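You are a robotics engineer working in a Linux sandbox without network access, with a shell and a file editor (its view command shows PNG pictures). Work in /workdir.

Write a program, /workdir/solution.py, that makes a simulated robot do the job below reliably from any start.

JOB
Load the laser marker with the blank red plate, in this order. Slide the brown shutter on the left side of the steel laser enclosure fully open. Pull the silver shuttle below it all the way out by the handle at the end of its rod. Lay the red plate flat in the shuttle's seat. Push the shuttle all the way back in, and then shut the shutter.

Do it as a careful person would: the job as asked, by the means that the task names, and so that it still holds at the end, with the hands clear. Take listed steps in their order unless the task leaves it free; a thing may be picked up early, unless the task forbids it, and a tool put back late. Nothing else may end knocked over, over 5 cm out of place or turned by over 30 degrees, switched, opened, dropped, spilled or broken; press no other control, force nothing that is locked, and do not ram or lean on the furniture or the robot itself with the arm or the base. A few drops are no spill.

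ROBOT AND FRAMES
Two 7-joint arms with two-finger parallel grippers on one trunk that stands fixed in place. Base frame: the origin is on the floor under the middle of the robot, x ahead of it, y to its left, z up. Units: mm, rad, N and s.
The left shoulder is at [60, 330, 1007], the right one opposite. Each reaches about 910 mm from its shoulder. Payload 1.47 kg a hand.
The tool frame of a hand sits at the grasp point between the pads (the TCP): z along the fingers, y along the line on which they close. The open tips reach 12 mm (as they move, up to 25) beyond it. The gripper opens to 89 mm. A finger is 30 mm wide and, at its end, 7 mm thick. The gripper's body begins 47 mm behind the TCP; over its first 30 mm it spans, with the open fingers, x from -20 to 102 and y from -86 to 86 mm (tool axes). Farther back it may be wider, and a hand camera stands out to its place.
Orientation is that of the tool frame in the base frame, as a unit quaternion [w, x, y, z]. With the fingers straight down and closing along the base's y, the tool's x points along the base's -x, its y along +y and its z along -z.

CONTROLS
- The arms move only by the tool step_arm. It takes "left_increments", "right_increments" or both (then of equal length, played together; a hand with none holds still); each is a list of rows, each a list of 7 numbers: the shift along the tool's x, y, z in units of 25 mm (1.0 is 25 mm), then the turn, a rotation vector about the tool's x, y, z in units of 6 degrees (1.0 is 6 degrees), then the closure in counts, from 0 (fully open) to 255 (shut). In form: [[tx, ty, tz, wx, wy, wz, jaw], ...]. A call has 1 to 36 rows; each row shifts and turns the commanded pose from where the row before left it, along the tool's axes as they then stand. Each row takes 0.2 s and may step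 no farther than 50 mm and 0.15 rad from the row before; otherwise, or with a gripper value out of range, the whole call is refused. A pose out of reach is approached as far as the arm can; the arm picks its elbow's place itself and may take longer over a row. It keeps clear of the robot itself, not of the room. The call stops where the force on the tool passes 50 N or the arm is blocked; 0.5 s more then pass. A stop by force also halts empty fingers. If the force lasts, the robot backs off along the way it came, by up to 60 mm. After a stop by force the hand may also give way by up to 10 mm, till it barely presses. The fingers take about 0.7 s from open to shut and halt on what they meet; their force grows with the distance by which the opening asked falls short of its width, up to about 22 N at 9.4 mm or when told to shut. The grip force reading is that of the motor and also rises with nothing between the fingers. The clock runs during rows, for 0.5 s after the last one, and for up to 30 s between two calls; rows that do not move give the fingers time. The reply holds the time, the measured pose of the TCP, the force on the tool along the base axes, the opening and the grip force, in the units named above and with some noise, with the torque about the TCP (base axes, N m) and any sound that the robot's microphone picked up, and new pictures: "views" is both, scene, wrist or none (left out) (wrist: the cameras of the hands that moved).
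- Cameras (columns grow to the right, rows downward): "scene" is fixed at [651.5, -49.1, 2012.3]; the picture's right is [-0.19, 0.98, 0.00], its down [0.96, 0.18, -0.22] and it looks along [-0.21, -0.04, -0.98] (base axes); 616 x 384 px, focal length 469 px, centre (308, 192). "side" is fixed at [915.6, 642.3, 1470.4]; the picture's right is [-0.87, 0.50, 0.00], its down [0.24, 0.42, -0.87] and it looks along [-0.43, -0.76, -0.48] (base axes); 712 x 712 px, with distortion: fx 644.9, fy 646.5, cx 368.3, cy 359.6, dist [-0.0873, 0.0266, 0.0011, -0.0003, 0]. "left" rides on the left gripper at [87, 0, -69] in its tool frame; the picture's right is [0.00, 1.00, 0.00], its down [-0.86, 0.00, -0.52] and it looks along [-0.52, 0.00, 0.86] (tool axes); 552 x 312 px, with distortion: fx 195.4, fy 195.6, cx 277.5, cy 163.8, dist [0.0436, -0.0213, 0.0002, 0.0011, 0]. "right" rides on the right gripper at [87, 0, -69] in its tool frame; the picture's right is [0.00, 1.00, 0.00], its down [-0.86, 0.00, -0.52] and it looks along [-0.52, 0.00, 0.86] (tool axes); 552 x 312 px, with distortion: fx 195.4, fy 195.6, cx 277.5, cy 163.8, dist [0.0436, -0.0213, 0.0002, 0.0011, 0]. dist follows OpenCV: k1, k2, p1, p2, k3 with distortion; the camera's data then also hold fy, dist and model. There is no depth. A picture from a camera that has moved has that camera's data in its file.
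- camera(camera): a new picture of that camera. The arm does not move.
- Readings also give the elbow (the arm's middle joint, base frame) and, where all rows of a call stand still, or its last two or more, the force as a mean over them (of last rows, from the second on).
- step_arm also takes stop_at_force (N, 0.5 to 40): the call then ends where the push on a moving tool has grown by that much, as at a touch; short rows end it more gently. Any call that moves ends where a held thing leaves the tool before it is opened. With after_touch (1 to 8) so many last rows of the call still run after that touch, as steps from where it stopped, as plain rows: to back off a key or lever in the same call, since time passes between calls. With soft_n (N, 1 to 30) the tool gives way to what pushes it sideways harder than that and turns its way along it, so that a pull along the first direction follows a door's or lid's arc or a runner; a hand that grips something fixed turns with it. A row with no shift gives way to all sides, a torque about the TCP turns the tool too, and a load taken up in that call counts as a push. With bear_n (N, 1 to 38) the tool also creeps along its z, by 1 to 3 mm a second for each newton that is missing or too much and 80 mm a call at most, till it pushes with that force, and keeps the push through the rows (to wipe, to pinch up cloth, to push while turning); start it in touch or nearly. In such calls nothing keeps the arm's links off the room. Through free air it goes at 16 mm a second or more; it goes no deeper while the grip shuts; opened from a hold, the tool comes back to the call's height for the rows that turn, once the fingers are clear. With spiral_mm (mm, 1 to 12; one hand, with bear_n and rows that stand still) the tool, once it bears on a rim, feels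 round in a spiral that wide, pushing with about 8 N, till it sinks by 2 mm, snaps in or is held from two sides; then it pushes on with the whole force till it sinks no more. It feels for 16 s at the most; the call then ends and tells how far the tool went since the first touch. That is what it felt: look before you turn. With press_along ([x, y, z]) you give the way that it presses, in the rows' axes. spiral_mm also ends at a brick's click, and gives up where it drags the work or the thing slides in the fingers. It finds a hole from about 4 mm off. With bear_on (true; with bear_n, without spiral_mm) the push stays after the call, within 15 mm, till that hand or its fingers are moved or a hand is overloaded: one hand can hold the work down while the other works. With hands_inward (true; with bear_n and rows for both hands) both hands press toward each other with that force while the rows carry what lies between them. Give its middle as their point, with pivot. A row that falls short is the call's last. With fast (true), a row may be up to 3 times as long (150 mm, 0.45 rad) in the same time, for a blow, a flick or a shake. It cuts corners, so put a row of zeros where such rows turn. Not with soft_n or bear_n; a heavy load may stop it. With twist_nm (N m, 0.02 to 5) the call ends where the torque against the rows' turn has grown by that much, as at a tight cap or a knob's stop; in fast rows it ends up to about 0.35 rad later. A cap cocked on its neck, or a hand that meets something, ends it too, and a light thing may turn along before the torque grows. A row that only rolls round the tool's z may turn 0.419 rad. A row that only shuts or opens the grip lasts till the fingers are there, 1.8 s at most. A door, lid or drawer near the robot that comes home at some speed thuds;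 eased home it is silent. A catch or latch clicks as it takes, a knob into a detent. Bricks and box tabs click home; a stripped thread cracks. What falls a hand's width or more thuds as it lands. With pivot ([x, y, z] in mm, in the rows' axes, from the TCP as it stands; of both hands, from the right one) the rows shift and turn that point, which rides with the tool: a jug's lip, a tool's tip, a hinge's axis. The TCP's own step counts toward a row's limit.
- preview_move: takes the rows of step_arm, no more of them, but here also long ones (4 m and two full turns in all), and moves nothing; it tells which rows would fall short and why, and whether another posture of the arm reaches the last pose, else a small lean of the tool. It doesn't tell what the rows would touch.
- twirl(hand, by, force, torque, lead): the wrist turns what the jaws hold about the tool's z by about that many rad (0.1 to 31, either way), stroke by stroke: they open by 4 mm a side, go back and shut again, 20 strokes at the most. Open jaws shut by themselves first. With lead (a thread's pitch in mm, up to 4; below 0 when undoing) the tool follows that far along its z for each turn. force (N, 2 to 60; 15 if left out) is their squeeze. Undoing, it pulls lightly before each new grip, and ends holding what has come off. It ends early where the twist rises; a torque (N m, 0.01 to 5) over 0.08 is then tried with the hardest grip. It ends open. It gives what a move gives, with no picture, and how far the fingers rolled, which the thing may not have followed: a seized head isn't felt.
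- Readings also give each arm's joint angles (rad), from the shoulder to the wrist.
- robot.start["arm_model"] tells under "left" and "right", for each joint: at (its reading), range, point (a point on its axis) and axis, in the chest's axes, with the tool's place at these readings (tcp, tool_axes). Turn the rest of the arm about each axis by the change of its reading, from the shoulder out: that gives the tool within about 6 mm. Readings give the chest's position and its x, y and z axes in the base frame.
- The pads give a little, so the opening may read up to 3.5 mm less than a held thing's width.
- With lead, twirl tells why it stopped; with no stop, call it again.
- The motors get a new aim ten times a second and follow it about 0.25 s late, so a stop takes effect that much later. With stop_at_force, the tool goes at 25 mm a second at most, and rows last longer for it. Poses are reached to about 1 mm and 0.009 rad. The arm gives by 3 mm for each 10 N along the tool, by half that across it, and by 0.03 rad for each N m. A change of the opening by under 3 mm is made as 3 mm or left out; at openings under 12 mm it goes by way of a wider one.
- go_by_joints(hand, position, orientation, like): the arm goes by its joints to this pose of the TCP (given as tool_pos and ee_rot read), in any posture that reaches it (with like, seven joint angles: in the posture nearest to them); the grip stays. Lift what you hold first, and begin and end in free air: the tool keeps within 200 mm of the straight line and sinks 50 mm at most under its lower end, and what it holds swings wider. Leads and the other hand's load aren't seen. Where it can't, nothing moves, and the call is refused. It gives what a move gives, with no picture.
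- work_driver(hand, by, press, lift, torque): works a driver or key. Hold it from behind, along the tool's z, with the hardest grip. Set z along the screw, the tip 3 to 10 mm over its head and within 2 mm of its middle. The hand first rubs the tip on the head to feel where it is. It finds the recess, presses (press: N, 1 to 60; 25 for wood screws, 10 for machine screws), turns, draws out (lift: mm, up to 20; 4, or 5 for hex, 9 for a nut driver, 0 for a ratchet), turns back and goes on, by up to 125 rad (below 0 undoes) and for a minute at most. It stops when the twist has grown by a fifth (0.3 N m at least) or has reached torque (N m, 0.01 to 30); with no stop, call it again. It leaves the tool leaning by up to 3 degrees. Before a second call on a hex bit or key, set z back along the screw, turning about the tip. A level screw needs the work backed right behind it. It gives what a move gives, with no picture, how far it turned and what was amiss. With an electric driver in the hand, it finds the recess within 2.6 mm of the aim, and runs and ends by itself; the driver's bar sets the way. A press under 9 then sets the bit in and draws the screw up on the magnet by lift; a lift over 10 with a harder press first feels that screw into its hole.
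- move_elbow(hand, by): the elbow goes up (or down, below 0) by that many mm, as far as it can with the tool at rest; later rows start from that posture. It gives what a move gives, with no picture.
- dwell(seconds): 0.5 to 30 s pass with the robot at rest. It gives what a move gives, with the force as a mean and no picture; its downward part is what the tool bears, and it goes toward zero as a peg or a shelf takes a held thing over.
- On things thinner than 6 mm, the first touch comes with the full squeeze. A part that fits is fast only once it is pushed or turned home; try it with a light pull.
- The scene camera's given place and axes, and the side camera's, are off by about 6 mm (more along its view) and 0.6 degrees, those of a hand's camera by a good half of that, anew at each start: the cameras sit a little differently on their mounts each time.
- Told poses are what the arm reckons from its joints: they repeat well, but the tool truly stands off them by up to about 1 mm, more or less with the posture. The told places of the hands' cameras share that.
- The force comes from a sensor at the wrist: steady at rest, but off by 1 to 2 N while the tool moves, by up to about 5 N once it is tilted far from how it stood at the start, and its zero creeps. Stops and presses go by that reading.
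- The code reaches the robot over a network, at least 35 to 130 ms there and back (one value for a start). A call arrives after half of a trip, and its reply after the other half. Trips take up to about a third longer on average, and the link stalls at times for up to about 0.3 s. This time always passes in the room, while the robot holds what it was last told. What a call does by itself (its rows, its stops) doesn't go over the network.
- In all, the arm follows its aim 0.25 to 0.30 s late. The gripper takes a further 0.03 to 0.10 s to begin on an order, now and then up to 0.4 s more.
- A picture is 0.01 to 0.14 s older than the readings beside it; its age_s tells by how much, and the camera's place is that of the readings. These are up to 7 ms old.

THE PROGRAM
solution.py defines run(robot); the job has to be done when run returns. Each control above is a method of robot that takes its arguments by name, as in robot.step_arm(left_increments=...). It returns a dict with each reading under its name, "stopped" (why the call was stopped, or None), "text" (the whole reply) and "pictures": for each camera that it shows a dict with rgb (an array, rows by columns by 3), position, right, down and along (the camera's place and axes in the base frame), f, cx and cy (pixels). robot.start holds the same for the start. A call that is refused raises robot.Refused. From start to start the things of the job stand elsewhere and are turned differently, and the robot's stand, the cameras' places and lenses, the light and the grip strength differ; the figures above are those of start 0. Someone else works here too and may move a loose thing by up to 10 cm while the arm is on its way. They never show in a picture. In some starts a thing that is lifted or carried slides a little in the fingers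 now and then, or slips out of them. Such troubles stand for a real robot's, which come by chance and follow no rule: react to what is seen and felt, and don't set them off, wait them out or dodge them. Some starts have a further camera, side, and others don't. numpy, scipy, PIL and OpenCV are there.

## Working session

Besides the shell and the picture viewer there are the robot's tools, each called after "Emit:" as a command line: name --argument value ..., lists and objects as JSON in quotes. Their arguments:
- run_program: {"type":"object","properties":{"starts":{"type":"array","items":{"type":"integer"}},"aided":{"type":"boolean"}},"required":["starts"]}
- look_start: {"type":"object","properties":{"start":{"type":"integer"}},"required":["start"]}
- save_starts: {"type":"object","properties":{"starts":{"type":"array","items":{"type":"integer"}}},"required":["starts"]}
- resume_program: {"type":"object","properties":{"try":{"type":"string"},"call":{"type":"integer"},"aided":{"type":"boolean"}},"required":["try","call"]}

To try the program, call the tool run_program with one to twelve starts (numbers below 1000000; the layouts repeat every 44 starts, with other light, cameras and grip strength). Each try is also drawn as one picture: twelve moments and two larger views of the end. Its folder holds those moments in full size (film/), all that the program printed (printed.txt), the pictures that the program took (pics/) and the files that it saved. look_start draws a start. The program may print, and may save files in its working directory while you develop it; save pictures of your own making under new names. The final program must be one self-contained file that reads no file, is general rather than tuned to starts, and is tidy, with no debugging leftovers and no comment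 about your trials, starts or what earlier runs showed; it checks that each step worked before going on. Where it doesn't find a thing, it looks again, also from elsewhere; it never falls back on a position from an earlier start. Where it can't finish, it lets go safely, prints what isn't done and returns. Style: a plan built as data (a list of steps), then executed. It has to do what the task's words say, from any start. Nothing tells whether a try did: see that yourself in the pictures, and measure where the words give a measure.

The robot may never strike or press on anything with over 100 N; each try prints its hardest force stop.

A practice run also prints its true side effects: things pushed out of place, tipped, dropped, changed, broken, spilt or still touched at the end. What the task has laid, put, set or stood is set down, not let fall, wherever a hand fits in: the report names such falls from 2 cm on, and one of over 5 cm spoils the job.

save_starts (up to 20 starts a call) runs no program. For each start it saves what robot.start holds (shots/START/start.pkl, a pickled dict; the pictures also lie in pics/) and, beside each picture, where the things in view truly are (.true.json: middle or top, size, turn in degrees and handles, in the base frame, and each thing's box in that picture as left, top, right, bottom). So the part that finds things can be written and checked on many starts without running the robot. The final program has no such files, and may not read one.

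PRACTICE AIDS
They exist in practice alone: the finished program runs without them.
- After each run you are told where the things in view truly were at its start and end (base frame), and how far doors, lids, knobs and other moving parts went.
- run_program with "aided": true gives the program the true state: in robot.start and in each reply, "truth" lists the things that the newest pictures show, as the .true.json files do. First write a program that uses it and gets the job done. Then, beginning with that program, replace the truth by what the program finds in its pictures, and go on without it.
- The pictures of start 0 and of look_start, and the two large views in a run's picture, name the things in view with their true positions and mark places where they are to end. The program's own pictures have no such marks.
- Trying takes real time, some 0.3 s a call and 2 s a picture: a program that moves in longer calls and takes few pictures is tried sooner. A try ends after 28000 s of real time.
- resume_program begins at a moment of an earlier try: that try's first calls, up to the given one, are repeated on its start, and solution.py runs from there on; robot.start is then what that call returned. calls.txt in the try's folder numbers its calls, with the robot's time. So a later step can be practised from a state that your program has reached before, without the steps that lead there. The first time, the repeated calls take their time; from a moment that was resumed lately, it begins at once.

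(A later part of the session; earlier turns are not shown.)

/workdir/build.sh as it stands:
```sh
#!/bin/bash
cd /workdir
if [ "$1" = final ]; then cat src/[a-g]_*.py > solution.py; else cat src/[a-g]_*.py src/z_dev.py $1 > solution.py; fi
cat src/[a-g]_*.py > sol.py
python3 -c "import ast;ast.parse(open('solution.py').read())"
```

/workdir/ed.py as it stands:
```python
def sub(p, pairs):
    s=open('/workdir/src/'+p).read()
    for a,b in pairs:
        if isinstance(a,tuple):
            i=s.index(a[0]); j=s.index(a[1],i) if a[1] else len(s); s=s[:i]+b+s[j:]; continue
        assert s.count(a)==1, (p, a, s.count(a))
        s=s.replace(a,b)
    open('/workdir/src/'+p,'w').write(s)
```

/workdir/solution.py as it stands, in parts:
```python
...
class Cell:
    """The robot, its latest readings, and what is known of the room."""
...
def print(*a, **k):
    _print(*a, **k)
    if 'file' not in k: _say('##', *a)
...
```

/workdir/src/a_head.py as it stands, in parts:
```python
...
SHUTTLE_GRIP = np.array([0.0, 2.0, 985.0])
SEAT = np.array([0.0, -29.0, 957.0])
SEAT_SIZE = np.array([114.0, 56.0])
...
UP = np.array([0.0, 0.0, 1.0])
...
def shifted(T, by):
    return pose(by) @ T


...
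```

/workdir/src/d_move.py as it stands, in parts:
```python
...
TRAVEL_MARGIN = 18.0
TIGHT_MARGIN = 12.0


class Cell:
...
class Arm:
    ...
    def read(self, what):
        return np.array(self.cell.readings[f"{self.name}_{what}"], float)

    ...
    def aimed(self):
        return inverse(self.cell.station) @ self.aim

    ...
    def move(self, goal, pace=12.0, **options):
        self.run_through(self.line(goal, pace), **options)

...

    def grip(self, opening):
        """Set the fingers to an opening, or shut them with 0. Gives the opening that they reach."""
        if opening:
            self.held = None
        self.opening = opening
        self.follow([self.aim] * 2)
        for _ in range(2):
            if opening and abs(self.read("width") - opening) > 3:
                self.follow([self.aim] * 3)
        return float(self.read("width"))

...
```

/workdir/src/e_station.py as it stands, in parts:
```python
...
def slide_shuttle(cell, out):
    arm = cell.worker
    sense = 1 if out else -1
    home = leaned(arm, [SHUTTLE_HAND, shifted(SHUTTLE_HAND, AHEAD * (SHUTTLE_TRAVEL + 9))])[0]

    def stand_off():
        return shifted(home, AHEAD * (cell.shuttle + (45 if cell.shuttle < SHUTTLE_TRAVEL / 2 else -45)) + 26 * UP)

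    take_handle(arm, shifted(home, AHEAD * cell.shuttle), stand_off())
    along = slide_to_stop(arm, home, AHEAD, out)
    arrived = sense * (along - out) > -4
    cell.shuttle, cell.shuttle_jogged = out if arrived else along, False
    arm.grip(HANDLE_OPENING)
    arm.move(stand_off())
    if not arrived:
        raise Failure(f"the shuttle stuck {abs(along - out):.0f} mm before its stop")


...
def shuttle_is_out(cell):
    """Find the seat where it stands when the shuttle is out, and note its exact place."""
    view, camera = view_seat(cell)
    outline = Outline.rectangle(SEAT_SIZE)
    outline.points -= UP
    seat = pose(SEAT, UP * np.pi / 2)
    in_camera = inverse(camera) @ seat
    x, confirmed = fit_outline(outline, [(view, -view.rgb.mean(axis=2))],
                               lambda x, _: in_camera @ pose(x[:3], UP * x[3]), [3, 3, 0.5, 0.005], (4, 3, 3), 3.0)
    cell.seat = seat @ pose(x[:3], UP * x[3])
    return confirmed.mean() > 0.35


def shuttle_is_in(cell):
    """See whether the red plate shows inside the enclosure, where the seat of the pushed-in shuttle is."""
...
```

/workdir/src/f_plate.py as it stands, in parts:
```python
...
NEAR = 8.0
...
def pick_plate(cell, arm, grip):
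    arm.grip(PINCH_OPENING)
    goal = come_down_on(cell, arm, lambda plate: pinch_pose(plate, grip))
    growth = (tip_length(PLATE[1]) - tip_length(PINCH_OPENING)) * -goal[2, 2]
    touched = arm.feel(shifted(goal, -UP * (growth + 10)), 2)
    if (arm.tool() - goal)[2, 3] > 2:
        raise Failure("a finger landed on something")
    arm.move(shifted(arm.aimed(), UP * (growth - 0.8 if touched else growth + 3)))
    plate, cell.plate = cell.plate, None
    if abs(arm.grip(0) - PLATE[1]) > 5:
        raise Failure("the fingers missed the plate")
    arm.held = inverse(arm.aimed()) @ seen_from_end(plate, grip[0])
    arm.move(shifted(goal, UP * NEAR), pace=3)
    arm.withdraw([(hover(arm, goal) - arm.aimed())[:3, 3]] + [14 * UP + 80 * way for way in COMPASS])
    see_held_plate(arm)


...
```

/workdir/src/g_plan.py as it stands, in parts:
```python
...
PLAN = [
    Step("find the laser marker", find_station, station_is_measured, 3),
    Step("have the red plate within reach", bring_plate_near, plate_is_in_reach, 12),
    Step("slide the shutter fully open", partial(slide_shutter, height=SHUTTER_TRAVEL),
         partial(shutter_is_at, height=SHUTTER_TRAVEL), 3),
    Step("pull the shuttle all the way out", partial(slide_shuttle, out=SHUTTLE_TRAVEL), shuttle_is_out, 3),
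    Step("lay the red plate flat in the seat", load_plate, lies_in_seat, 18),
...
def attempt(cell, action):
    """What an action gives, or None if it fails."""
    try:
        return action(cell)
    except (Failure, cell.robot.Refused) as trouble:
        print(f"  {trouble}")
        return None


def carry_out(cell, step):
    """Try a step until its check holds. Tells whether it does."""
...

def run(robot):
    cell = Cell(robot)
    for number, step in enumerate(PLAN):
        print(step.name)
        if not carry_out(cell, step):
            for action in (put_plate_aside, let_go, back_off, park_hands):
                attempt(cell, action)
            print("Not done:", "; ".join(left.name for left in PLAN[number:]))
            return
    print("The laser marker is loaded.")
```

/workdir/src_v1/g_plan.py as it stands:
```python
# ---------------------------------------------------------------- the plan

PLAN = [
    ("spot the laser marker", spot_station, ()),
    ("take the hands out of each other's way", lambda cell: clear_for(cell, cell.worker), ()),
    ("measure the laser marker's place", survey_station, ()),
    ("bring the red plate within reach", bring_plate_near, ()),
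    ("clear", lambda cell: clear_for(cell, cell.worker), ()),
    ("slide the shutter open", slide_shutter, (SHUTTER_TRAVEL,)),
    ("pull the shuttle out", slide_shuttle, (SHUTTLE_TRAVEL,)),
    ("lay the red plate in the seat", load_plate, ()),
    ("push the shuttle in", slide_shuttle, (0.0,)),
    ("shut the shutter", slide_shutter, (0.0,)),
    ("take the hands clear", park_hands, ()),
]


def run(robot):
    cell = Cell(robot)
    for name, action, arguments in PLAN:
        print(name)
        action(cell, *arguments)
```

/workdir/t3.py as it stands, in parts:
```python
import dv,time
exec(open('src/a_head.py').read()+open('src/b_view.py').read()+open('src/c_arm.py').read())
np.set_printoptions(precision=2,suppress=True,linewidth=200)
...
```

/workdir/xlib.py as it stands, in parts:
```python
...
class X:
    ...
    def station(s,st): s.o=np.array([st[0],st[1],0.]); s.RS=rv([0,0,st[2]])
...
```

```bash
cd /workdir && grep -h "stopped in" runs/027_start7/log.txt | grep -v "changed by as much\|left the tool" | cut -c1-330; grep -n "50 N\|passed" runs/027_start7/calls.txt | head -3 | cut -c1-300; echo; grep -v "fit_outline" runs/027_start34/log.txt | sed "s/array//g; s/  */ /g; s/('shutter', [-0-9.]*), //" | grep -A16 "^## pull" | cut -c1-230; for r in runs/02[0457]_*; do echo -n "$(basename $r):"; grep "pic .*shuttle_is_out" $r/log.txt | head -1 | sed "s/.*('shuttle', \([0-9.]*\)).*/\1/" | tr '\n' ' '; done
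```

```text
285.9 r move<pick_plate<pick_plate 3 [-81.6  82.5 931.4] q [ 0.27  0.07 -0.13  2.06  0.04  1.03 -2.31] F [ 1.48  2.91 12.4 ] w 31.2 room -2/70 stopped in row 3 (right hand): the force on the tool passed its limit at 50 

## pull the shuttle all the way out
55.7 r grip<take_handle<slide_shuttle 2 [ -51.8 -28.6 1137.1] q [ 0.7 0.08 -0.27 2.05 -1.8 1.18 0.6 ] F [ 0.7 -0.4 -0.3] w 46.8 room 15/144 
60.0 r traverse<travel<take_handle 18 [ -1. 44.2 1017.9] q [ 0.21 0.63 0.12 1.06 -0.3 1.38 -1.15] F [ 0. -0.3 0.6] w 46.8 room 20/95 
61.2 r untwist 0 [ -1. 43.5 1017.8] q [ 0.43 0.64 -0.26 1.06 -0.06 1.36 -1.26] 
62.4 r traverse<travel<take_handle 2 [ -0.1 47.7 1011. ] q [ 0.4 0.62 -0.22 1.09 -0.02 1.32 -1.34] F [0.2 0. 0.3] w 46.8 room 22/85 
65.1 r move<take_handle<slide_shuttle 5 [ 0.2 1.7 984.8] q [ 0.34 0.57 -0.23 1.25 -0.02 1.2 -1.4 ] F [0.2 0.2 0.3] w 46.8 room 6/37 
66.5 r grip<take_handle<slide_shuttle 2 [ 0.3 2.2 985. ] q [ 0.33 0.6 -0.23 1.2 -0.01 1.25 -1.41] F [4.6 0.51 1. ] w 24.0 room -4/38 
72.9 r feel<slide_to_stop<slide_shuttle 16 [ 0.2 142.7 985.3] q [ 0.47 0.84 -0.17 0.79 -0.03 1.45 -1.2 ] F [ 5.7 -1.39 1.6 ] w 23.6 room 44/124 
77.6 r feel<slide_to_stop<slide_shuttle 29 [ -0.1 151.7 985.4] q [ 0.47 0.89 -0.16 0.69 -0.03 1.5 -1.2 ] F [10.2 1.82 1.8 ] w 23.1 room 52/119 stopped in row 20 (right hand): the force on the tool changed by as much as ['heard: cl
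79.3 r grip<slide_shuttle 2 [ -0.3 151.3 985.7] q [ 0.47 0.9 -0.16 0.68 -0.03 1.51 -1.2 ] F [ 0.3 -0.2 0.3] w 46.8 room 7/119 
81.1 r move<slide_shuttle 5 [ -0.9 107.5 1011.6] q [ 0.45 0.69 -0.18 0.98 -0.05 1.35 -1.22] F [ 0.3 0.3 -0.1] w 46.8 room 16/130 
82.3 r grip<view_seat<shuttle_is_out 2 [ -0.9 107.5 1010.9] q [ 0.45 0.69 -0.18 0.98 -0.05 1.35 -1.22] F [0.4 0. 0.1] w 66.8 room 23/130 
83.7 r traverse<travel<view_seat 4 [ -1.9 27.7 1011.2] q [ 0.25 0.71 -0.13 0.91 0.08 1.49 -1.41] F [ 0.3 -0.5 -0.1] w 66.8 room 32/57 
85.1 r move<view_seat<shuttle_is_out 2 [ 0.4 11.9 1000.8] q [ 0.22 0.74 -0.13 0.89 0.08 1.51 -1.45] F [0.4 0.2 0.5] w 66.8 room 18/42 
 pic 6 right view_seat<shuttle_is_out [('shuttle', 150.0), ([-60.0, 211.4, 901.0], -140.0, 0), ([-108.4, 430.2, 901.0], -90.0, 0)]
## lay the red plate flat in the seat
 pick right (-1, 0, 22) (([-77.3, 205.4, 903. ]), ([ 0. , 0. , 39.8])) blue None
020_start11:150.0 020_start14:150.0 020_start17:150.0 020_start18:150.0 020_start22:150.0 020_start24:150.0 020_start3:149.8 020_start35:150.0 020_start41:150.0 020_start42:150.0 020_start5:150.0 020_start8:150.0 024_start1:150.0 024_start10:150.0 024_start12:150.0 024_start13:150.0 024_start15:150.0 024_start19:150.0 024_start2:150.0 024_start20:150.0 024_start21:150.0 024_start28:150.0 024_start29:150.0 024_start7:150.0 025_start1:150.0 025_start10:150.0 025_start2:150.0 025_start21:150.0 025_start34:146.9 025_start41:150.0 025_start43:150.0 025_start7:150.0 027_start1:150.0 027_start10:150.0 027_start2:150.0 027_start21:150.0 027_start34:150.0 027_start41:150.0 027_start43:150.0 027_start7:150.0 
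```

```bash
cd /workdir && grep -v "fit_outline\|fit_plate\|poses_from" runs/027_start7/log.txt | sed "s/array//g; s/ q \[[^]]*\]//; s/  */ /g; s/('shutter', [-0-9.]*), //" | grep -B9 -A4 "passed its limit" | cut -c1-260; echo; grep -v "fit_outline" runs/025_start34/log.txt | sed "s/array//g; s/ q \[[^]]*\]//; s/  */ /g; s/('shutter', [-0-9.]*), //" | grep -A14 "^## pull" | tail -9 | cut -c1-330; echo; grep -h "feel<slide_to_stop<slide_shuttle" runs/026_*/log.txt | sed "s/ q \[[^]]*\]//; s/  */ /g; s/stopped in row \([0-9]*\).*by as much as/STOP\1/" | awk 'NR%4==2' | cut -c1-230
```

```text
274.2 r traverse<travel<come_down_on 6 [ -76.1 77.3 1023.7] F [0.1 0.1 0.8] w 66.0 room 45/122 
275.9 r traverse<travel<come_down_on 5 [-101.3 77.6 959.4] F [0.3 0.3 0.7] w 66.0 room 36/82 
 pic 25 right see_plate<come_down_on<pick_plate [('shuttle', 150.0), ([-68.3, 65.9, 906.0], 139.0, 13), ([-49.9, 431.0, 901.0], -90.0, 0)]
278.1 r move<come_down_on<pick_plate 3 [-83.3 80.3 929.7] F [0.2 0. 0.6] w 66.0 room 10/71 
 pic 26 right see_plate<come_down_on<pick_plate [('shuttle', 150.0), ([-68.3, 65.9, 906.0], 139.0, 13), ([-49.9, 431.0, 901.0], -90.0, 0)]
279.3 r move<come_down_on<pick_plate 1 [-83.5 80. 929.8] F [0. 0. 0.] w 66.0 room 9/69 
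282.4 r feel<pick_plate<pick_plate 22 [-83.1 80.3 919.9] F [-0.1 -0. 0.8] w 66.0 room 0/67 stopped in row 13 (right hand): the force on the tool changed by as much as 
283.2 r move<pick_plate<pick_plate 1 [-83.3 80.2 922.3] F [0.3 0.2 0.5] w 66.0 room 2/67 
284.6 r grip<pick_plate<pick_plate 2 [-83. 80.7 923.3] F [0.1 0. 3.4] w 49.2 room -1/68 
285.9 r move<pick_plate<pick_plate 3 [-81.6 82.5 931.4] F [ 1.48 2.91 12.4 ] w 31.2 room -2/70 stopped in row 3 (right hand): the force on the tool passed its limit at 50 
## the plate left the fingers
287.8 r grip<back_off 2 [-80.8 83.3 934. ] F [0.4 0.1 0.5] w 45.6 room 10/71 
290.1 r move<withdraw<back_off 6 [-83.7 79.4 965.7] F [0.5 0.1 1. ] w 45.6 room 29/81 
291.5 r traverse<travel<examine 3 [ -58. 54.3 1014. ] F [0.1 0. 0.8] w 45.6 room 38/88 

67.6 r grip<take_handle<slide_shuttle 2 [ 0.1 1.7 985.3] F [5.3 0.41 1.3 ] w 24.0 room -4/38 
74.0 r feel<slide_to_stop<slide_shuttle 16 [ -0.3 141.7 985.5] F [ 8.7 -1.08 0.4 ] w 23.6 room 44/125 
79.0 r feel<slide_to_stop<slide_shuttle 29 [ -0.2 151.1 985.4] F [14.59 2.94 0.3 ] w 23.1 room 52/122 stopped in row 21 (right hand): the force on the tool changed by as much as ['heard: click']
80.7 r grip<slide_shuttle 2 [ -0.2 151.1 985.4] F [0.4 0. 0. ] w 46.8 room 7/122 
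82.3 r move<slide_shuttle 5 [ -1.6 107.6 1010.9] F [0.7 0.3 0. ] w 46.8 room 17/129 
83.5 r grip<view_seat<shuttle_is_out 2 [ -1.6 107.7 1011.4] F [0.4 0.1 0. ] w 66.8 room 24/129 
85.1 r traverse<travel<view_seat 4 [ -2.3 28.5 1012.4] F [0.7 0.2 0.4] w 66.8 room 33/58 
86.5 r move<view_seat<shuttle_is_out 2 [ -0. 11.2 999.9] F [0.6 0.2 0.3] w 66.8 room 18/42 
 pic 6 right view_seat<shuttle_is_out [('shuttle', 146.9), ([-60.2, 211.3, 901.0], -140.0, 0), ([-108.8, 430.2, 901.0], -90.0, 0)]

190.9 r feel<slide_to_stop<slide_shuttle 29 [ -0.9 151.7 983.9] F [9.49 2.75 1.1 ] w 23.5 room 52/110 STOP21 ['heard: click']
108.0 r feel<slide_to_stop<slide_shuttle 29 [ -0.3 151.8 984.9] F [-0.9 -0.8 -0.1] w 21.6 room 53/159 STOP18 ['heard: click']
133.4 r feel<slide_to_stop<slide_shuttle 29 [ 0.4 152.1 985.5] F [ 1. -0.39 -0.4 ] w 21.6 room 54/140 STOP18 ['heard: click']
76.2 r feel<slide_to_stop<slide_shuttle 29 [ -1.5 152.5 984.6] F [-1. -0.5 -0.1] w 21.1 room 54/117 STOP15 ['heard: click']
148.6 r feel<slide_to_stop<slide_shuttle 29 [ 0.5 151.1 985.1] F [10.69 2.82 0.6 ] w 23.5 room 51/121 STOP21 ['heard: click']
84.6 r feel<slide_to_stop<slide_shuttle 29 [ -0.1 152.3 984.7] F [ 1.3 -0.49 0.1 ] w 21.5 room 54/136 STOP17 ['heard: click']
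133.9 r feel<slide_to_stop<slide_shuttle 29 [ 1.6 152.1 985.3] F [ 3.2 -0.81 0.7 ] w 21.6 room 53/86 STOP18 ['heard: click']
81.3 r feel<slide_to_stop<slide_shuttle 29 [ 0.4 152.1 984.9] F [4.1 1.1 0.1] w 21.8 room 53/138 STOP20 ['heard: click']
79.2 r feel<slide_to_stop<slide_shuttle 29 [ 0.2 151.7 985.6] F [9.89 2.54 1.6 ] w 23.1 room 53/123 STOP21 ['heard: click']
108.3 r feel<slide_to_stop<slide_shuttle 29 [ -1.4 152.4 985.1] F [-6.28 -2.65 0.6 ] w 21.6 room 53/145 STOP15 ['heard: click']
108.1 r feel<slide_to_stop<slide_shuttle 29 [ 1. 151.9 985.6] F [ 1.2 -1.1 1.2] w 21.7 room 54/139 STOP19 ['heard: click']
134.0 r feel<slide_to_stop<slide_shuttle 29 [ -0.2 151.5 984.8] F [1.6 0.31 0.1 ] w 21.6 room 52/118 STOP16 ['heard: click']
```

```bash
cd /workdir && for r in runs/02[04567]_*; do echo -n "$(basename $r | sed 's/_start/:/') "; grep -A1 "pic .*shuttle_is_out" $r/log.txt | grep fit_outline | head -1 | sed 's/array//g; s/ *fit_outline//; s/cpu.*//; s/  */ /g'; done | paste - - | column -t -s$'\t'
```

```text
bash: column: command not found
```

```bash
cd /workdir && for r in runs/02[0567]_*; do echo -n "$(basename $r | sed 's/_start/:/') "; grep -A1 "pic .*shuttle_is_out" $r/log.txt | grep fit_outline | head -1 | sed 's/array//g; s/ *fit_outline//; s/cpu.*//; s/[][(),]//g; s/  */ /g'; done | paste - - - 
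```

```text
020:11  -1.08 -1.3 0.06 0.15 0.96 	020:14  -1.04 -1.04 -0.11 0.2 0.97 	020:17  -0.48 -1.57 0.25 0.26 0.91 
020:18  -0.22 -2.01 0.42 0.21 0.96 	020:22  -0.77 -0.85 0.19 0.11 0.99 	020:24  -1.51 -1.36 -0.33 0.18 0.94 
020:3  -1.17 -1.84 0.09 0.13 0.94 	020:35  -1.43 -1.34 -0.23 0.18 0.95 	020:41  -1.06 -1.51 0.21 0.14 0.95 
020:42  -0.52 -1.23 -0.11 0.21 0.97 	020:5  -1.6 -1.74 0.15 0.17 0.94 	020:8  -0.71 -0.91 -0.16 0.22 0.99 
025:1  -0.48 -1.72 -0.34 0.19 0.97 	025:10  -0.73 -1.53 -0.42 0.21 0.93 	025:2  -1.4 -1.61 -0.08 0.23 0.95 
025:21  -1.17 -1.46 -0.04 0.26 0.96 	025:34  -4.02 -1.3 0.45 0.15 0.99 	025:41  -1.51 -1.66 0.21 0.18 1. 
025:43  -1.64 -1.15 0.01 0.21 0.96 	025:7  -1.3 -1.65 -0.2 0.2 0.94 	026:67  -5.16 -1.26 -0.1 0.18 0.93 
026:69  -0.58 -1.41 -0.07 0.29 0.99 	026:70  -0.9 -1.58 -0.17 0.13 0.95 	026:73  -0.72 -1. 0.11 0.22 0.97 
026:74  -3.89 -1.57 0.36 0.22 0.97 	026:75  -0.71 -1.12 -0. 0.21 0.92 	026:76  -1.49 -1.5 0.12 0.14 0.96 
026:77  -1.46 -1.05 0.07 0.22 0.95 	026:78  -0.91 -1.83 0.07 0.24 0.96 	026:80  0.01 -1.31 -0.09 0.19 1. 
026:81  -1.34 -1.64 0.03 0.27 0.96 	026:82  -0.63 -1.35 0.29 0.18 0.99 	027:1  -0.74 -1.09 -0.39 0.11 0.95 
027:10  -0.93 -1.76 -0.23 0.19 0.91 	027:2  -1.69 -1.59 0.05 0.16 0.97 	027:21  -0.91 -1.34 -0.28 0.12 0.92 
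027:34  -1.07 -1.27 0.24 0.18 0.97 	027:41  -0.66 -1.79 0.18 0.26 0.97 	027:43  -1.42 -1.13 0.21 0.27 0.97 
027:7  -1.01 -2.03 -0.44 0.18 0.9 		
```

```bash
cd /workdir && python3 - <<'E'
from ed import sub
sub('a_head.py', [("SEAT = np.array([0.0, -29.0, 957.0])","SEAT = np.array([1.0, -30.0, 957.0])")])
sub('d_move.py', [
("""TIGHT_MARGIN = 12.0
""","""TIGHT_MARGIN = 12.0
GIVE_A_NEWTON = 0.15
"""),
("""    def grip(self, opening):
""","""    def relax(self):
        \"\"\"Give way to the force on the tool, so that a held handle gets no kick when the fingers open.\"\"\"
        for _ in range(3):
            force = self.read("force") @ self.cell.station[:3, :3]
            if np.linalg.norm(force[:2]) > 3:
                self.move(shifted(self.aimed(), GIVE_A_NEWTON * force * [1, 1, 0]))

    def grip(self, opening):
""")])
sub('e_station.py', [
("""    cell.shuttle, cell.shuttle_jogged = out if arrived else along, False
""","""    cell.shuttle, cell.shuttle_jogged = out if arrived else along, False
    arm.relax()
"""),
("    return confirmed.mean() > 0.35\n\n\ndef shuttle_is_in","    return confirmed.mean() > 0.35 and x[0] > -2.2\n\n\ndef shuttle_is_in")])
sub('f_plate.py', [
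("arm.move(shifted(goal, UP * NEAR), pace=3)","arm.move(shifted(goal, UP * NEAR), pace=3, stop_at_force=12)")])
E
./build.sh
```

```text
(no output)
```

Emit:
run_program --starts '[67,74,34,28,3,5,21,23]' --aided true

```text
start 67: the program ran to its end; ended at 265 s after 144 calls; force stops 0; side effects: none; picture: runs/028_start67/film.png
truly, at the start (base frame, mm): laser shutter middle [714.0, -331.0, 999.0], slid to -0.0 (shut 0.0, open 100.0); marking shuttle middle [711.0, -384.0, 948.0], slid to 0.0 (shut 0.0, open 150.0); blank plate middle [751.0, 142.0, 901.0], turned 112.0 degrees
truly, at the end (base frame, mm): laser shutter middle [714.0, -331.0, 999.0], slid to -0.0 (shut 0.0, open 100.0); marking shuttle middle [711.0, -384.0, 948.0], slid to 0.0 (shut 0.0, open 150.0); blank plate middle [711.0, -421.0, 955.0], turned 90.0 degrees
truly, parts that move: laser shutter slides from 0 (shut) to 100 (open) mm: -0 at the start, -0 to 100 on the way, -0 at the end; marking shuttle slides from 0 (shut) to 150 (open) mm: 0 at the start, 0 to 149.8 on the way, 0 at the end
find the laser marker
have the red plate within reach
slide the shutter fully open
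pull the shuttle all the way out
lay the red plate flat in the seat
push the shuttle all the way in
shut the shutter
take the hands clear
The laser marker is loaded.

start 74: the program ran to its end; ended at 258 s after 128 calls; force stops 0; side effects: none; picture: runs/028_start74/film.png
truly, at the start (base frame, mm): laser shutter middle [714.0, -331.0, 999.0], slid to -0.0 (shut 0.0, open 100.0); marking shuttle middle [711.0, -384.0, 948.0], slid to 0.0 (shut 0.0, open 150.0); blank plate middle [831.0, -24.0, 901.0], turned -30.0 degrees
truly, at the end (base frame, mm): laser shutter middle [714.0, -331.0, 999.0], slid to -0.0 (shut 0.0, open 100.0); marking shuttle middle [711.0, -384.0, 948.0], slid to -0.0 (shut 0.0, open 150.0); blank plate middle [711.0, -420.0, 955.0], turned -90.0 degrees
truly, parts that move: laser shutter slides from 0 (shut) to 100 (open) mm: -0 at the start, -0 to 100 on the way, -0 at the end; marking shuttle slides from 0 (shut) to 150 (open) mm: 0 at the start, 0 to 150 on the way, -0 at the end
find the laser marker
have the red plate within reach
slide the shutter fully open
pull the shuttle all the way out
lay the red plate flat in the seat
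push the shuttle all the way in
shut the shutter
take the hands clear
The laser marker is loaded.

start 34: the program ran to its end; ended at 197 s after 95 calls; force stops 0; side effects: none; picture: runs/028_start34/film.png
truly, at the start (base frame, mm): laser shutter middle [714.0, -331.0, 999.0], slid to -0.0 (shut 0.0, open 100.0); marking shuttle middle [711.0, -384.0, 948.0], slid to 0.0 (shut 0.0, open 150.0); blank plate middle [651.0, -29.0, 901.0], turned -140.0 degrees; blank plate middle [603.0, 190.0, 901.0], turned -90.0 degrees
truly, at the end (base frame, mm): laser shutter middle [714.0, -331.0, 999.0], slid to -0.0 (shut 0.0, open 100.0); marking shuttle middle [711.0, -384.0, 948.0], slid to -0.0 (shut 0.0, open 150.0); blank plate middle [711.0, -419.0, 955.0], turned 90.0 degrees
truly, parts that move: laser shutter slides from 0 (shut) to 100 (open) mm: -0 at the start, -0 to 100 on the way, -0 at the end; marking shuttle slides from 0 (shut) to 150 (open) mm: 0 at the start, 0 to 149.9 on the way, -0 at the end
find the laser marker
have the red plate within reach
slide the shutter fully open
pull the shuttle all the way out
lay the red plate flat in the seat
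  the plate lies 77 mm from where it was expected
push the shuttle all the way in
shut the shutter
take the hands clear
The laser marker is loaded.

start 28: the program ran to its end; ended at 237 s after 132 calls; force stops 0; side effects: none; picture: runs/028_start28/film.png
truly, at the start (base frame, mm): laser shutter middle [764.0, -381.0, 999.0], slid to -0.0 (shut 0.0, open 100.0); marking shuttle middle [761.0, -434.0, 948.0], slid to 0.0 (shut 0.0, open 150.0); blank plate middle [838.0, -43.0, 901.0], turned 166.0 degrees; blank plate middle [760.0, 61.0, 901.0], turned -90.0 degrees
truly, at the end (base frame, mm): laser shutter middle [764.0, -381.0, 999.0], slid to -0.0 (shut 0.0, open 100.0); marking shuttle middle [761.0, -434.0, 948.0], slid to 0.0 (shut 0.0, open 150.0); blank plate middle [761.0, -471.0, 955.0], turned 91.0 degrees
truly, parts that move: laser shutter slides from 0 (shut) to 100 (open) mm: -0 at the start, -0 to 100 on the way, -0 at the end; marking shuttle slides from 0 (shut) to 150 (open) mm: 0 at the start, 0 to 150 on the way, 0 at the end
find the laser marker
have the red plate within reach
slide the shutter fully open
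pull the shuttle all the way out
lay the red plate flat in the seat
  the plate left the fingers
push the shuttle all the way in
shut the shutter
take the hands clear
The laser marker is loaded.

start 3: the program ran to its end; ended at 242 s after 131 calls; force stops 0; side effects: none; picture: runs/028_start3/film.png
truly, at the start (base frame, mm): laser shutter middle [714.0, -331.0, 999.0], slid to -0.0 (shut 0.0, open 100.0); marking shuttle middle [711.0, -384.0, 948.0], slid to 0.0 (shut 0.0, open 150.0); blank plate middle [687.0, 61.0, 901.0], turned 0.0 degrees
truly, at the end (base frame, mm): laser shutter middle [714.0, -331.0, 999.0], slid to -0.0 (shut 0.0, open 100.0); marking shuttle middle [711.0, -384.0, 948.0], slid to 0.0 (shut 0.0, open 150.0); blank plate middle [711.0, -420.0, 955.0], turned -90.0 degrees
truly, parts that move: laser shutter slides from 0 (shut) to 100 (open) mm: -0 at the start, -0 to 100 on the way, -0 at the end; marking shuttle slides from 0 (shut) to 150 (open) mm: 0 at the start, 0 to 150 on the way, 0 at the end
find the laser marker
have the red plate within reach
slide the shutter fully open
pull the shuttle all the way out
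lay the red plate flat in the seat
  the plate lies 81 mm from where it was expected
push the shuttle all the way in
shut the shutter
take the hands clear
The laser marker is loaded.

start 5: the program ran to its end; ended at 214 s after 115 calls; force stops 0; side effects: none; picture: runs/028_start5/film.png
truly, at the start (base frame, mm): laser shutter middle [714.0, -331.0, 999.0], slid to -0.0 (shut 0.0, open 100.0); marking shuttle middle [711.0, -384.0, 948.0], slid to 0.0 (shut 0.0, open 150.0); blank plate middle [792.0, -60.0, 901.0], turned -149.0 degrees; blank plate middle [664.0, 190.0, 901.0], turned -90.0 degrees
truly, at the end (base frame, mm): laser shutter middle [714.0, -331.0, 999.0], slid to -0.0 (shut 0.0, open 100.0); marking shuttle middle [711.0, -384.0, 948.0], slid to -0.0 (shut 0.0, open 150.0); blank plate middle [712.0, -421.0, 955.0], turned 91.0 degrees
truly, parts that move: laser shutter slides from 0 (shut) to 100 (open) mm: -0 at the start, -0 to 100 on the way, -0 at the end; marking shuttle slides from 0 (shut) to 150 (open) mm: 0 at the start, 0 to 150 on the way, -0 at the end
find the laser marker
have the red plate within reach
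slide the shutter fully open
pull the shuttle all the way out
lay the red plate flat in the seat
push the shuttle all the way in
shut the shutter
take the hands clear
The laser marker is loaded.

start 21: the program ran to its end; ended at 184 s after 92 calls; force stops 0; side effects: none; picture: runs/028_start21/film.png
truly, at the start (base frame, mm): laser shutter middle [714.0, -381.0, 999.0], slid to -0.0 (shut 0.0, open 100.0); marking shuttle middle [711.0, -434.0, 948.0], slid to 0.0 (shut 0.0, open 150.0); blank plate middle [619.0, -46.0, 901.0], turned -113.0 degrees; blank plate middle [639.0, 140.0, 901.0], turned -90.0 degrees
truly, at the end (base frame, mm): laser shutter middle [714.0, -381.0, 999.0], slid to -0.0 (shut 0.0, open 100.0); marking shuttle middle [711.0, -434.0, 948.0], slid to -0.0 (shut 0.0, open 150.0); blank plate middle [711.0, -469.0, 955.0], turned -90.0 degrees
truly, parts that move: laser shutter slides from 0 (shut) to 100 (open) mm: -0 at the start, -0 to 100 on the way, -0 at the end; marking shuttle slides from 0 (shut) to 150 (open) mm: 0 at the start, 0 to 150 on the way, -0 at the end
find the laser marker
have the red plate within reach
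slide the shutter fully open
pull the shuttle all the way out
lay the red plate flat in the seat
push the shuttle all the way in
shut the shutter
take the hands clear
The laser marker is loaded.

start 23: the program ran to its end; ended at 254 s after 132 calls; force stops 0; side effects: none; picture: runs/028_start23/film.png
truly, at the start (base frame, mm): laser shutter middle [714.0, -331.0, 999.0], slid to -0.0 (shut 0.0, open 100.0); marking shuttle middle [711.0, -384.0, 948.0], slid to 0.0 (shut 0.0, open 150.0); blank plate middle [751.0, 142.0, 901.0], turned 112.0 degrees
truly, at the end (base frame, mm): laser shutter middle [714.0, -331.0, 999.0], slid to -0.0 (shut 0.0, open 100.0); marking shuttle middle [711.0, -384.0, 948.0], slid to 0.0 (shut 0.0, open 150.0); blank plate middle [710.0, -419.0, 955.0], turned 91.0 degrees
truly, parts that move: laser shutter slides from 0 (shut) to 100 (open) mm: -0 at the start, -0 to 100 on the way, -0 at the end; marking shuttle slides from 0 (shut) to 150 (open) mm: 0 at the start, 0 to 150 on the way, 0 at the end
find the laser marker
have the red plate within reach
slide the shutter fully open
pull the shuttle all the way out
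lay the red plate flat in the seat
  the plate left the fingers
push the shuttle all the way in
shut the shutter
take the hands clear
The laser marker is loaded.
```

```bash
cd /workdir && for r in runs/028_*; do echo "== $r"; grep -v "fit_plate" $r/log.txt | sed "s/array//g; s/ q \[[^]]*\]//; s/  */ /g; s/stopped in row \([0-9]*\).*by as much as/STOP\1/" | awk '/^## pull/{on=1} /^## lay/{on=0} on' | grep "relax\|slide_shuttle 29\|pic \|fit_outline" | cut -c1-150; done
```

```text
== runs/028_start21
80.7 r feel<slide_to_stop<slide_shuttle 29 [ -0.1 151.9 984.6] F [ 5.8 -0.27 0. ] w 21.9 room 54/142 STOP18 ['heard: click']
81.5 r move<relax<slide_shuttle 1 [ -0.1 151.9 984.6] F [-1.69 -2.51 -0.1 ] w 21.9 room -5/142 
82.5 r move<relax<slide_shuttle 1 [ -0.1 151.9 984.6] F [ 3. -0.68 -0.1 ] w 21.9 room -5/143 
83.3 r move<relax<slide_shuttle 1 [ -0.1 151.9 984.6] F [ 2.4 -0.19 0.1 ] w 21.9 room -5/143 
 pic 6 right view_seat<shuttle_is_out [('shutter', 99.4), ('shuttle', 150.0), ([-93.4, 244.8, 901.0], -113.0, 0), ([-74.4, 430.9, 901.0], -90.0, 0)]
 fit_outline (([ 0.53, -0.29, 0.43, 0.13]), ([0.95])) cpu 0.0
== runs/028_start23
139.2 r feel<slide_to_stop<slide_shuttle 29 [ 0.1 150.3 985.3] F [14.9 3.01 0.5 ] w 23.0 room 51/119 STOP21 ['heard: click']
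140.0 r move<relax<slide_shuttle 1 [ 0.1 150.4 985.3] F [6.1 0.51 2. ] w 23.0 room -5/120 
140.8 r move<relax<slide_shuttle 1 [ 0.3 151.3 985.2] F [2.4 0.1 2.1] w 23.0 room -5/119 
 pic 11 right view_seat<shuttle_is_out [('shutter', 99.4), ('shuttle', 150.0), ([-102.8, 209.2, 901.0], 90.0, 0)]
 fit_outline (([ 0.29, -0.54, -0.37, 0.25]), ([0.95])) cpu 0.0
== runs/028_start28
114.6 r feel<slide_to_stop<slide_shuttle 29 [ -0. 152.2 986.4] F [13.1 2.81 0.5 ] w 26.5 room 52/157 STOP22 ['heard: click']
115.4 r move<relax<slide_shuttle 1 [ -0. 152.4 986.4] F [3. 0.4 3.2] w 26.5 room -4/158 
116.1 r move<relax<slide_shuttle 1 [ -0. 152.4 986.4] F [4.2 0.5 2.5] w 26.5 room -4/158 
116.9 r move<relax<slide_shuttle 1 [ -0. 152.6 986.5] F [-1.3 -0.6 4.1] w 26.5 room -5/157 
 pic 11 right view_seat<shuttle_is_out [('shutter', 99.4), ('shuttle', 150.0), ([-98.8, 211.7, 901.0], 120.0, 0), ([-0.9, 353.8, 901.0], -90.0, 0)]
 fit_outline (([-0.67, -0.87, 0.67, 0.2 ]), ([0.93])) cpu 0.0
== runs/028_start3
134.5 r feel<slide_to_stop<slide_shuttle 29 [ 0.6 150.2 985.2] F [8.39 2.73 0.2 ] w 23.4 room 51/122 STOP19 ['heard: click']
135.3 r move<relax<slide_shuttle 1 [ 0.6 150.1 985.2] F [8.49 2.33 1.3 ] w 23.4 room -5/124 
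136.1 r move<relax<slide_shuttle 1 [ 0.6 150.4 985.2] F [0.9 0.3 2.5] w 23.4 room -5/124 
 pic 11 right view_seat<shuttle_is_out [('shutter', 99.4), ('shuttle', 149.9), ([-96.7, 210.5, 901.0], -30.0, 0), ([-92.3, 431.6, 901.0], -90.0, 0)]
 fit_outline (([-0.24, -0.82, 0.26, 0.14]), ([0.92])) cpu 0.0
== runs/028_start34
79.2 r feel<slide_to_stop<slide_shuttle 29 [ -0.1 151. 985.2] F [10. 2.22 1.9 ] w 23.1 room 52/122 STOP21 ['heard: click']
80.0 r move<relax<slide_shuttle 1 [ -0.1 151. 985.2] F [9.5 1.32 1.9 ] w 23.6 room -4/122 
80.8 r move<relax<slide_shuttle 1 [ -0.1 151.5 984.9] F [2.2 0.5 3.3] w 23.6 room -5/122 
 pic 6 right view_seat<shuttle_is_out [('shutter', 99.4), ('shuttle', 149.9), ([-60.0, 211.2, 901.0], -140.0, 0), ([-108.5, 430.1, 901.0], -90.0, 0)]
 fit_outline (([-0.05, -0.29, 0.37, 0.22]), ([0.99])) cpu 0.0
== runs/028_start5
108.1 r feel<slide_to_stop<slide_shuttle 29 [ -0.3 151.2 985.2] F [11.1 2.92 1.3 ] w 23.2 room 53/123 STOP20 ['heard: click']
108.9 r move<relax<slide_shuttle 1 [ -0.3 151.3 985.1] F [7.3 0.91 2.5 ] w 23.6 room -4/124 
109.7 r move<relax<slide_shuttle 1 [ -0.3 151.5 985.1] F [ 1.8 -0.3 3.4] w 23.6 room -4/124 
 pic 11 right view_seat<shuttle_is_out [('shutter', 99.4), ('shuttle', 150.0), ([-99.0, 211.3, 901.0], 150.0, 0), ([-47.3, 430.4, 901.0], -90.0, 0)]
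 fit_outline (([-0.22, -0.48, 0.42, 0.18]), ([0.98])) cpu 0.0
== runs/028_start67
139.2 r feel<slide_to_stop<slide_shuttle 29 [ -0.4 150.8 984.2] F [12.4 2.72 -0.1 ] w 23.5 room 51/111 STOP22 ['heard: click']
140.0 r move<relax<slide_shuttle 1 [ -0.4 150.7 984.3] F [5.7 0.71 0.3 ] w 24.0 room -5/115 
140.8 r move<relax<slide_shuttle 1 [ -0.5 151.5 984.1] F [4. 1.41 0.9 ] w 23.5 room -5/114 
141.6 r move<relax<slide_shuttle 1 [ -0.5 151.6 984.1] F [4.3 1.01 1. ] w 23.5 room -5/114 
 pic 11 right view_seat<shuttle_is_out [('shutter', 99.4), ('shuttle', 146.2), ([-97.1, 214.7, 901.0], 90.0, 0)]
 fit_outline (([-4.5 , -0.19, 0.06, 0.08]), ([0.97])) cpu 0.0
163.2 r feel<slide_to_stop<slide_shuttle 29 [ -0.3 155.6 984.2] F [10.09 3.61 1.6 ] w 23.5 room -5/116 STOP25 ['heard: click']
164.0 r move<relax<slide_shuttle 1 [ -0.3 155.4 984.3] F [2.8 1.1 2.3] w 23.5 room -5/117 
164.8 r move<relax<slide_shuttle 1 [ -0.3 155.4 984.3] F [3.6 1.41 2.3 ] w 23.5 room -5/117 
165.7 r move<relax<slide_shuttle 1 [ -0.3 155.9 984.3] F [-0.1 0.8 1.9] w 23.5 room -5/116 
 pic 12 right view_seat<shuttle_is_out [('shutter', 99.4), ('shuttle', 149.8), ([-97.1, 214.7, 901.0], 90.0, 0)]
 fit_outline (([-0.92, -0.2 , 0.08, 0.21]), ([0.93])) cpu 0.0
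== runs/028_start74
148.8 r feel<slide_to_stop<slide_shuttle 29 [ 0.5 150.9 985.2] F [11.49 3.23 0.8 ] w 23.5 room 51/122 STOP22 ['heard: click']
149.7 r move<relax<slide_shuttle 1 [ 0.5 150.7 985.2] F [6.6 1.02 3. ] w 23.5 room -5/123 
150.7 r move<relax<slide_shuttle 1 [ 0.5 150.8 985.2] F [6.6 0.82 2.3 ] w 23.5 room -5/123 
151.6 r move<relax<slide_shuttle 1 [ 0.5 151.3 985.2] F [ 2.1 -0.29 2.9 ] w 23.5 room -5/122 
 pic 11 right view_seat<shuttle_is_out [('shutter', 99.5), ('shuttle', 149.9), ([-95.7, 209.1, 901.0], -30.0, 0), ([-1.0, 319.3, 901.0], -90.0, 0)]
 fit_outline (([-0.38, -0.56, 0.16, 0.25]), ([0.99])) cpu 0.0
```

```bash
cd /workdir && python3 - <<'E'
from ed import sub
sub('g_plan.py', [
("shuttle_is_out, 3),","shuttle_is_out, 5),"),
("    except (Failure, cell.robot.Refused) as trouble:","    except (Failure, cell.robot.Refused, ValueError, cv2.error) as trouble:"),
(("def run(robot):",'''    print("The laser marker is loaded.")'''),
'''def give_up(cell, steps):
    """Set down what is held, take the hands clear, and tell which steps are not done."""
    if cell.station is not None:
        for action in (put_plate_aside, let_go, back_off, park_hands):
            attempt(cell, action)
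    print("Not done:", "; ".join(step.name for step in steps))


def run(robot):
    cell = Cell(robot)
    for number, step in enumerate(PLAN):
        print(step.name)
        if not carry_out(cell, step):
            give_up(cell, PLAN[number:])
            return
''')])
E
./build.sh final; tail -32 solution.py; python3 - <<'E'
import ast,re
s=open('/workdir/solution.py').read(); t=ast.parse(s)
names=[]
for n in ast.walk(t):
    if isinstance(n,(ast.FunctionDef,ast.ClassDef)): names.append(n.name)
for n in t.body:
    if isinstance(n,ast.Assign): names+=[x.id for x in ast.walk(n.targets[0]) if isinstance(x,ast.Name)]
    if isinstance(n,(ast.Import,ast.ImportFrom)): names+=[a.asname or a.name for a in n.names]
print([n for n in names if len(re.findall(r'\b'+n+r'\b',s))<2])
print([i+1 for i,l in enumerate(s.split('\n')) if len(l)>120], len(s.split('\n')))
print([ (i+1,l) for i,l in enumerate(s.split('\n')) if re.search(r'#',l) and not l.startswith('# ---')][:8])
E
python3 -m pyflakes solution.py 2>&1 | head; python3 -m pycodestyle --max-line-length=120 solution.py 2>&1 | head
```

```text
        return None


def carry_out(cell, step):
    """Try a step until its check holds. Tells whether it does."""
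    def act_and_check(cell):
        step.action(cell)
        return step.check(cell)

    for _ in range(step.tries):
        if attempt(cell, act_and_check):
            return True
        attempt(cell, back_off)
    return False


def give_up(cell, steps):
    """Set down what is held, take the hands clear, and tell which steps are not done."""
    if cell.station is not None:
        for action in (put_plate_aside, let_go, back_off, park_hands):
            attempt(cell, action)
    print("Not done:", "; ".join(step.name for step in steps))


def run(robot):
    cell = Cell(robot)
    for number, step in enumerate(PLAN):
        print(step.name)
        if not carry_out(cell, step):
            give_up(cell, PLAN[number:])
            return
    print("The laser marker is loaded.")
[]
[] 1552
[(30, '# Parts of the table top as (x from, x to, y from, y to).'), (35, '# Borders of the green covering as (x, y, x, y), with the green on their left.'), (40, '# What stands in the way, as (x from, x to, y from, y to, z from, z to).'), (42, '    (-440, 900, -900, 1200, 800, TABLE),    # table'), (43, '    (-210, 202, -400, -97, 900, 1152),      # enclosure'), (44, '    (-190, 240, -305, -155, 1150, 1398),    # laser head'), (45, '    (-102, -62, -100, -80, 900, 1150),      # shutter guides, the far one with its cable'), (47, '    (-80, 80, -100, -84, 1135, 1170),       # shutter catch')]
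python3.13: No module named pyflakes
python3.13: No module named pycodestyle
```

```bash
cd /workdir && ./build.sh
```

```text
(no output)
```

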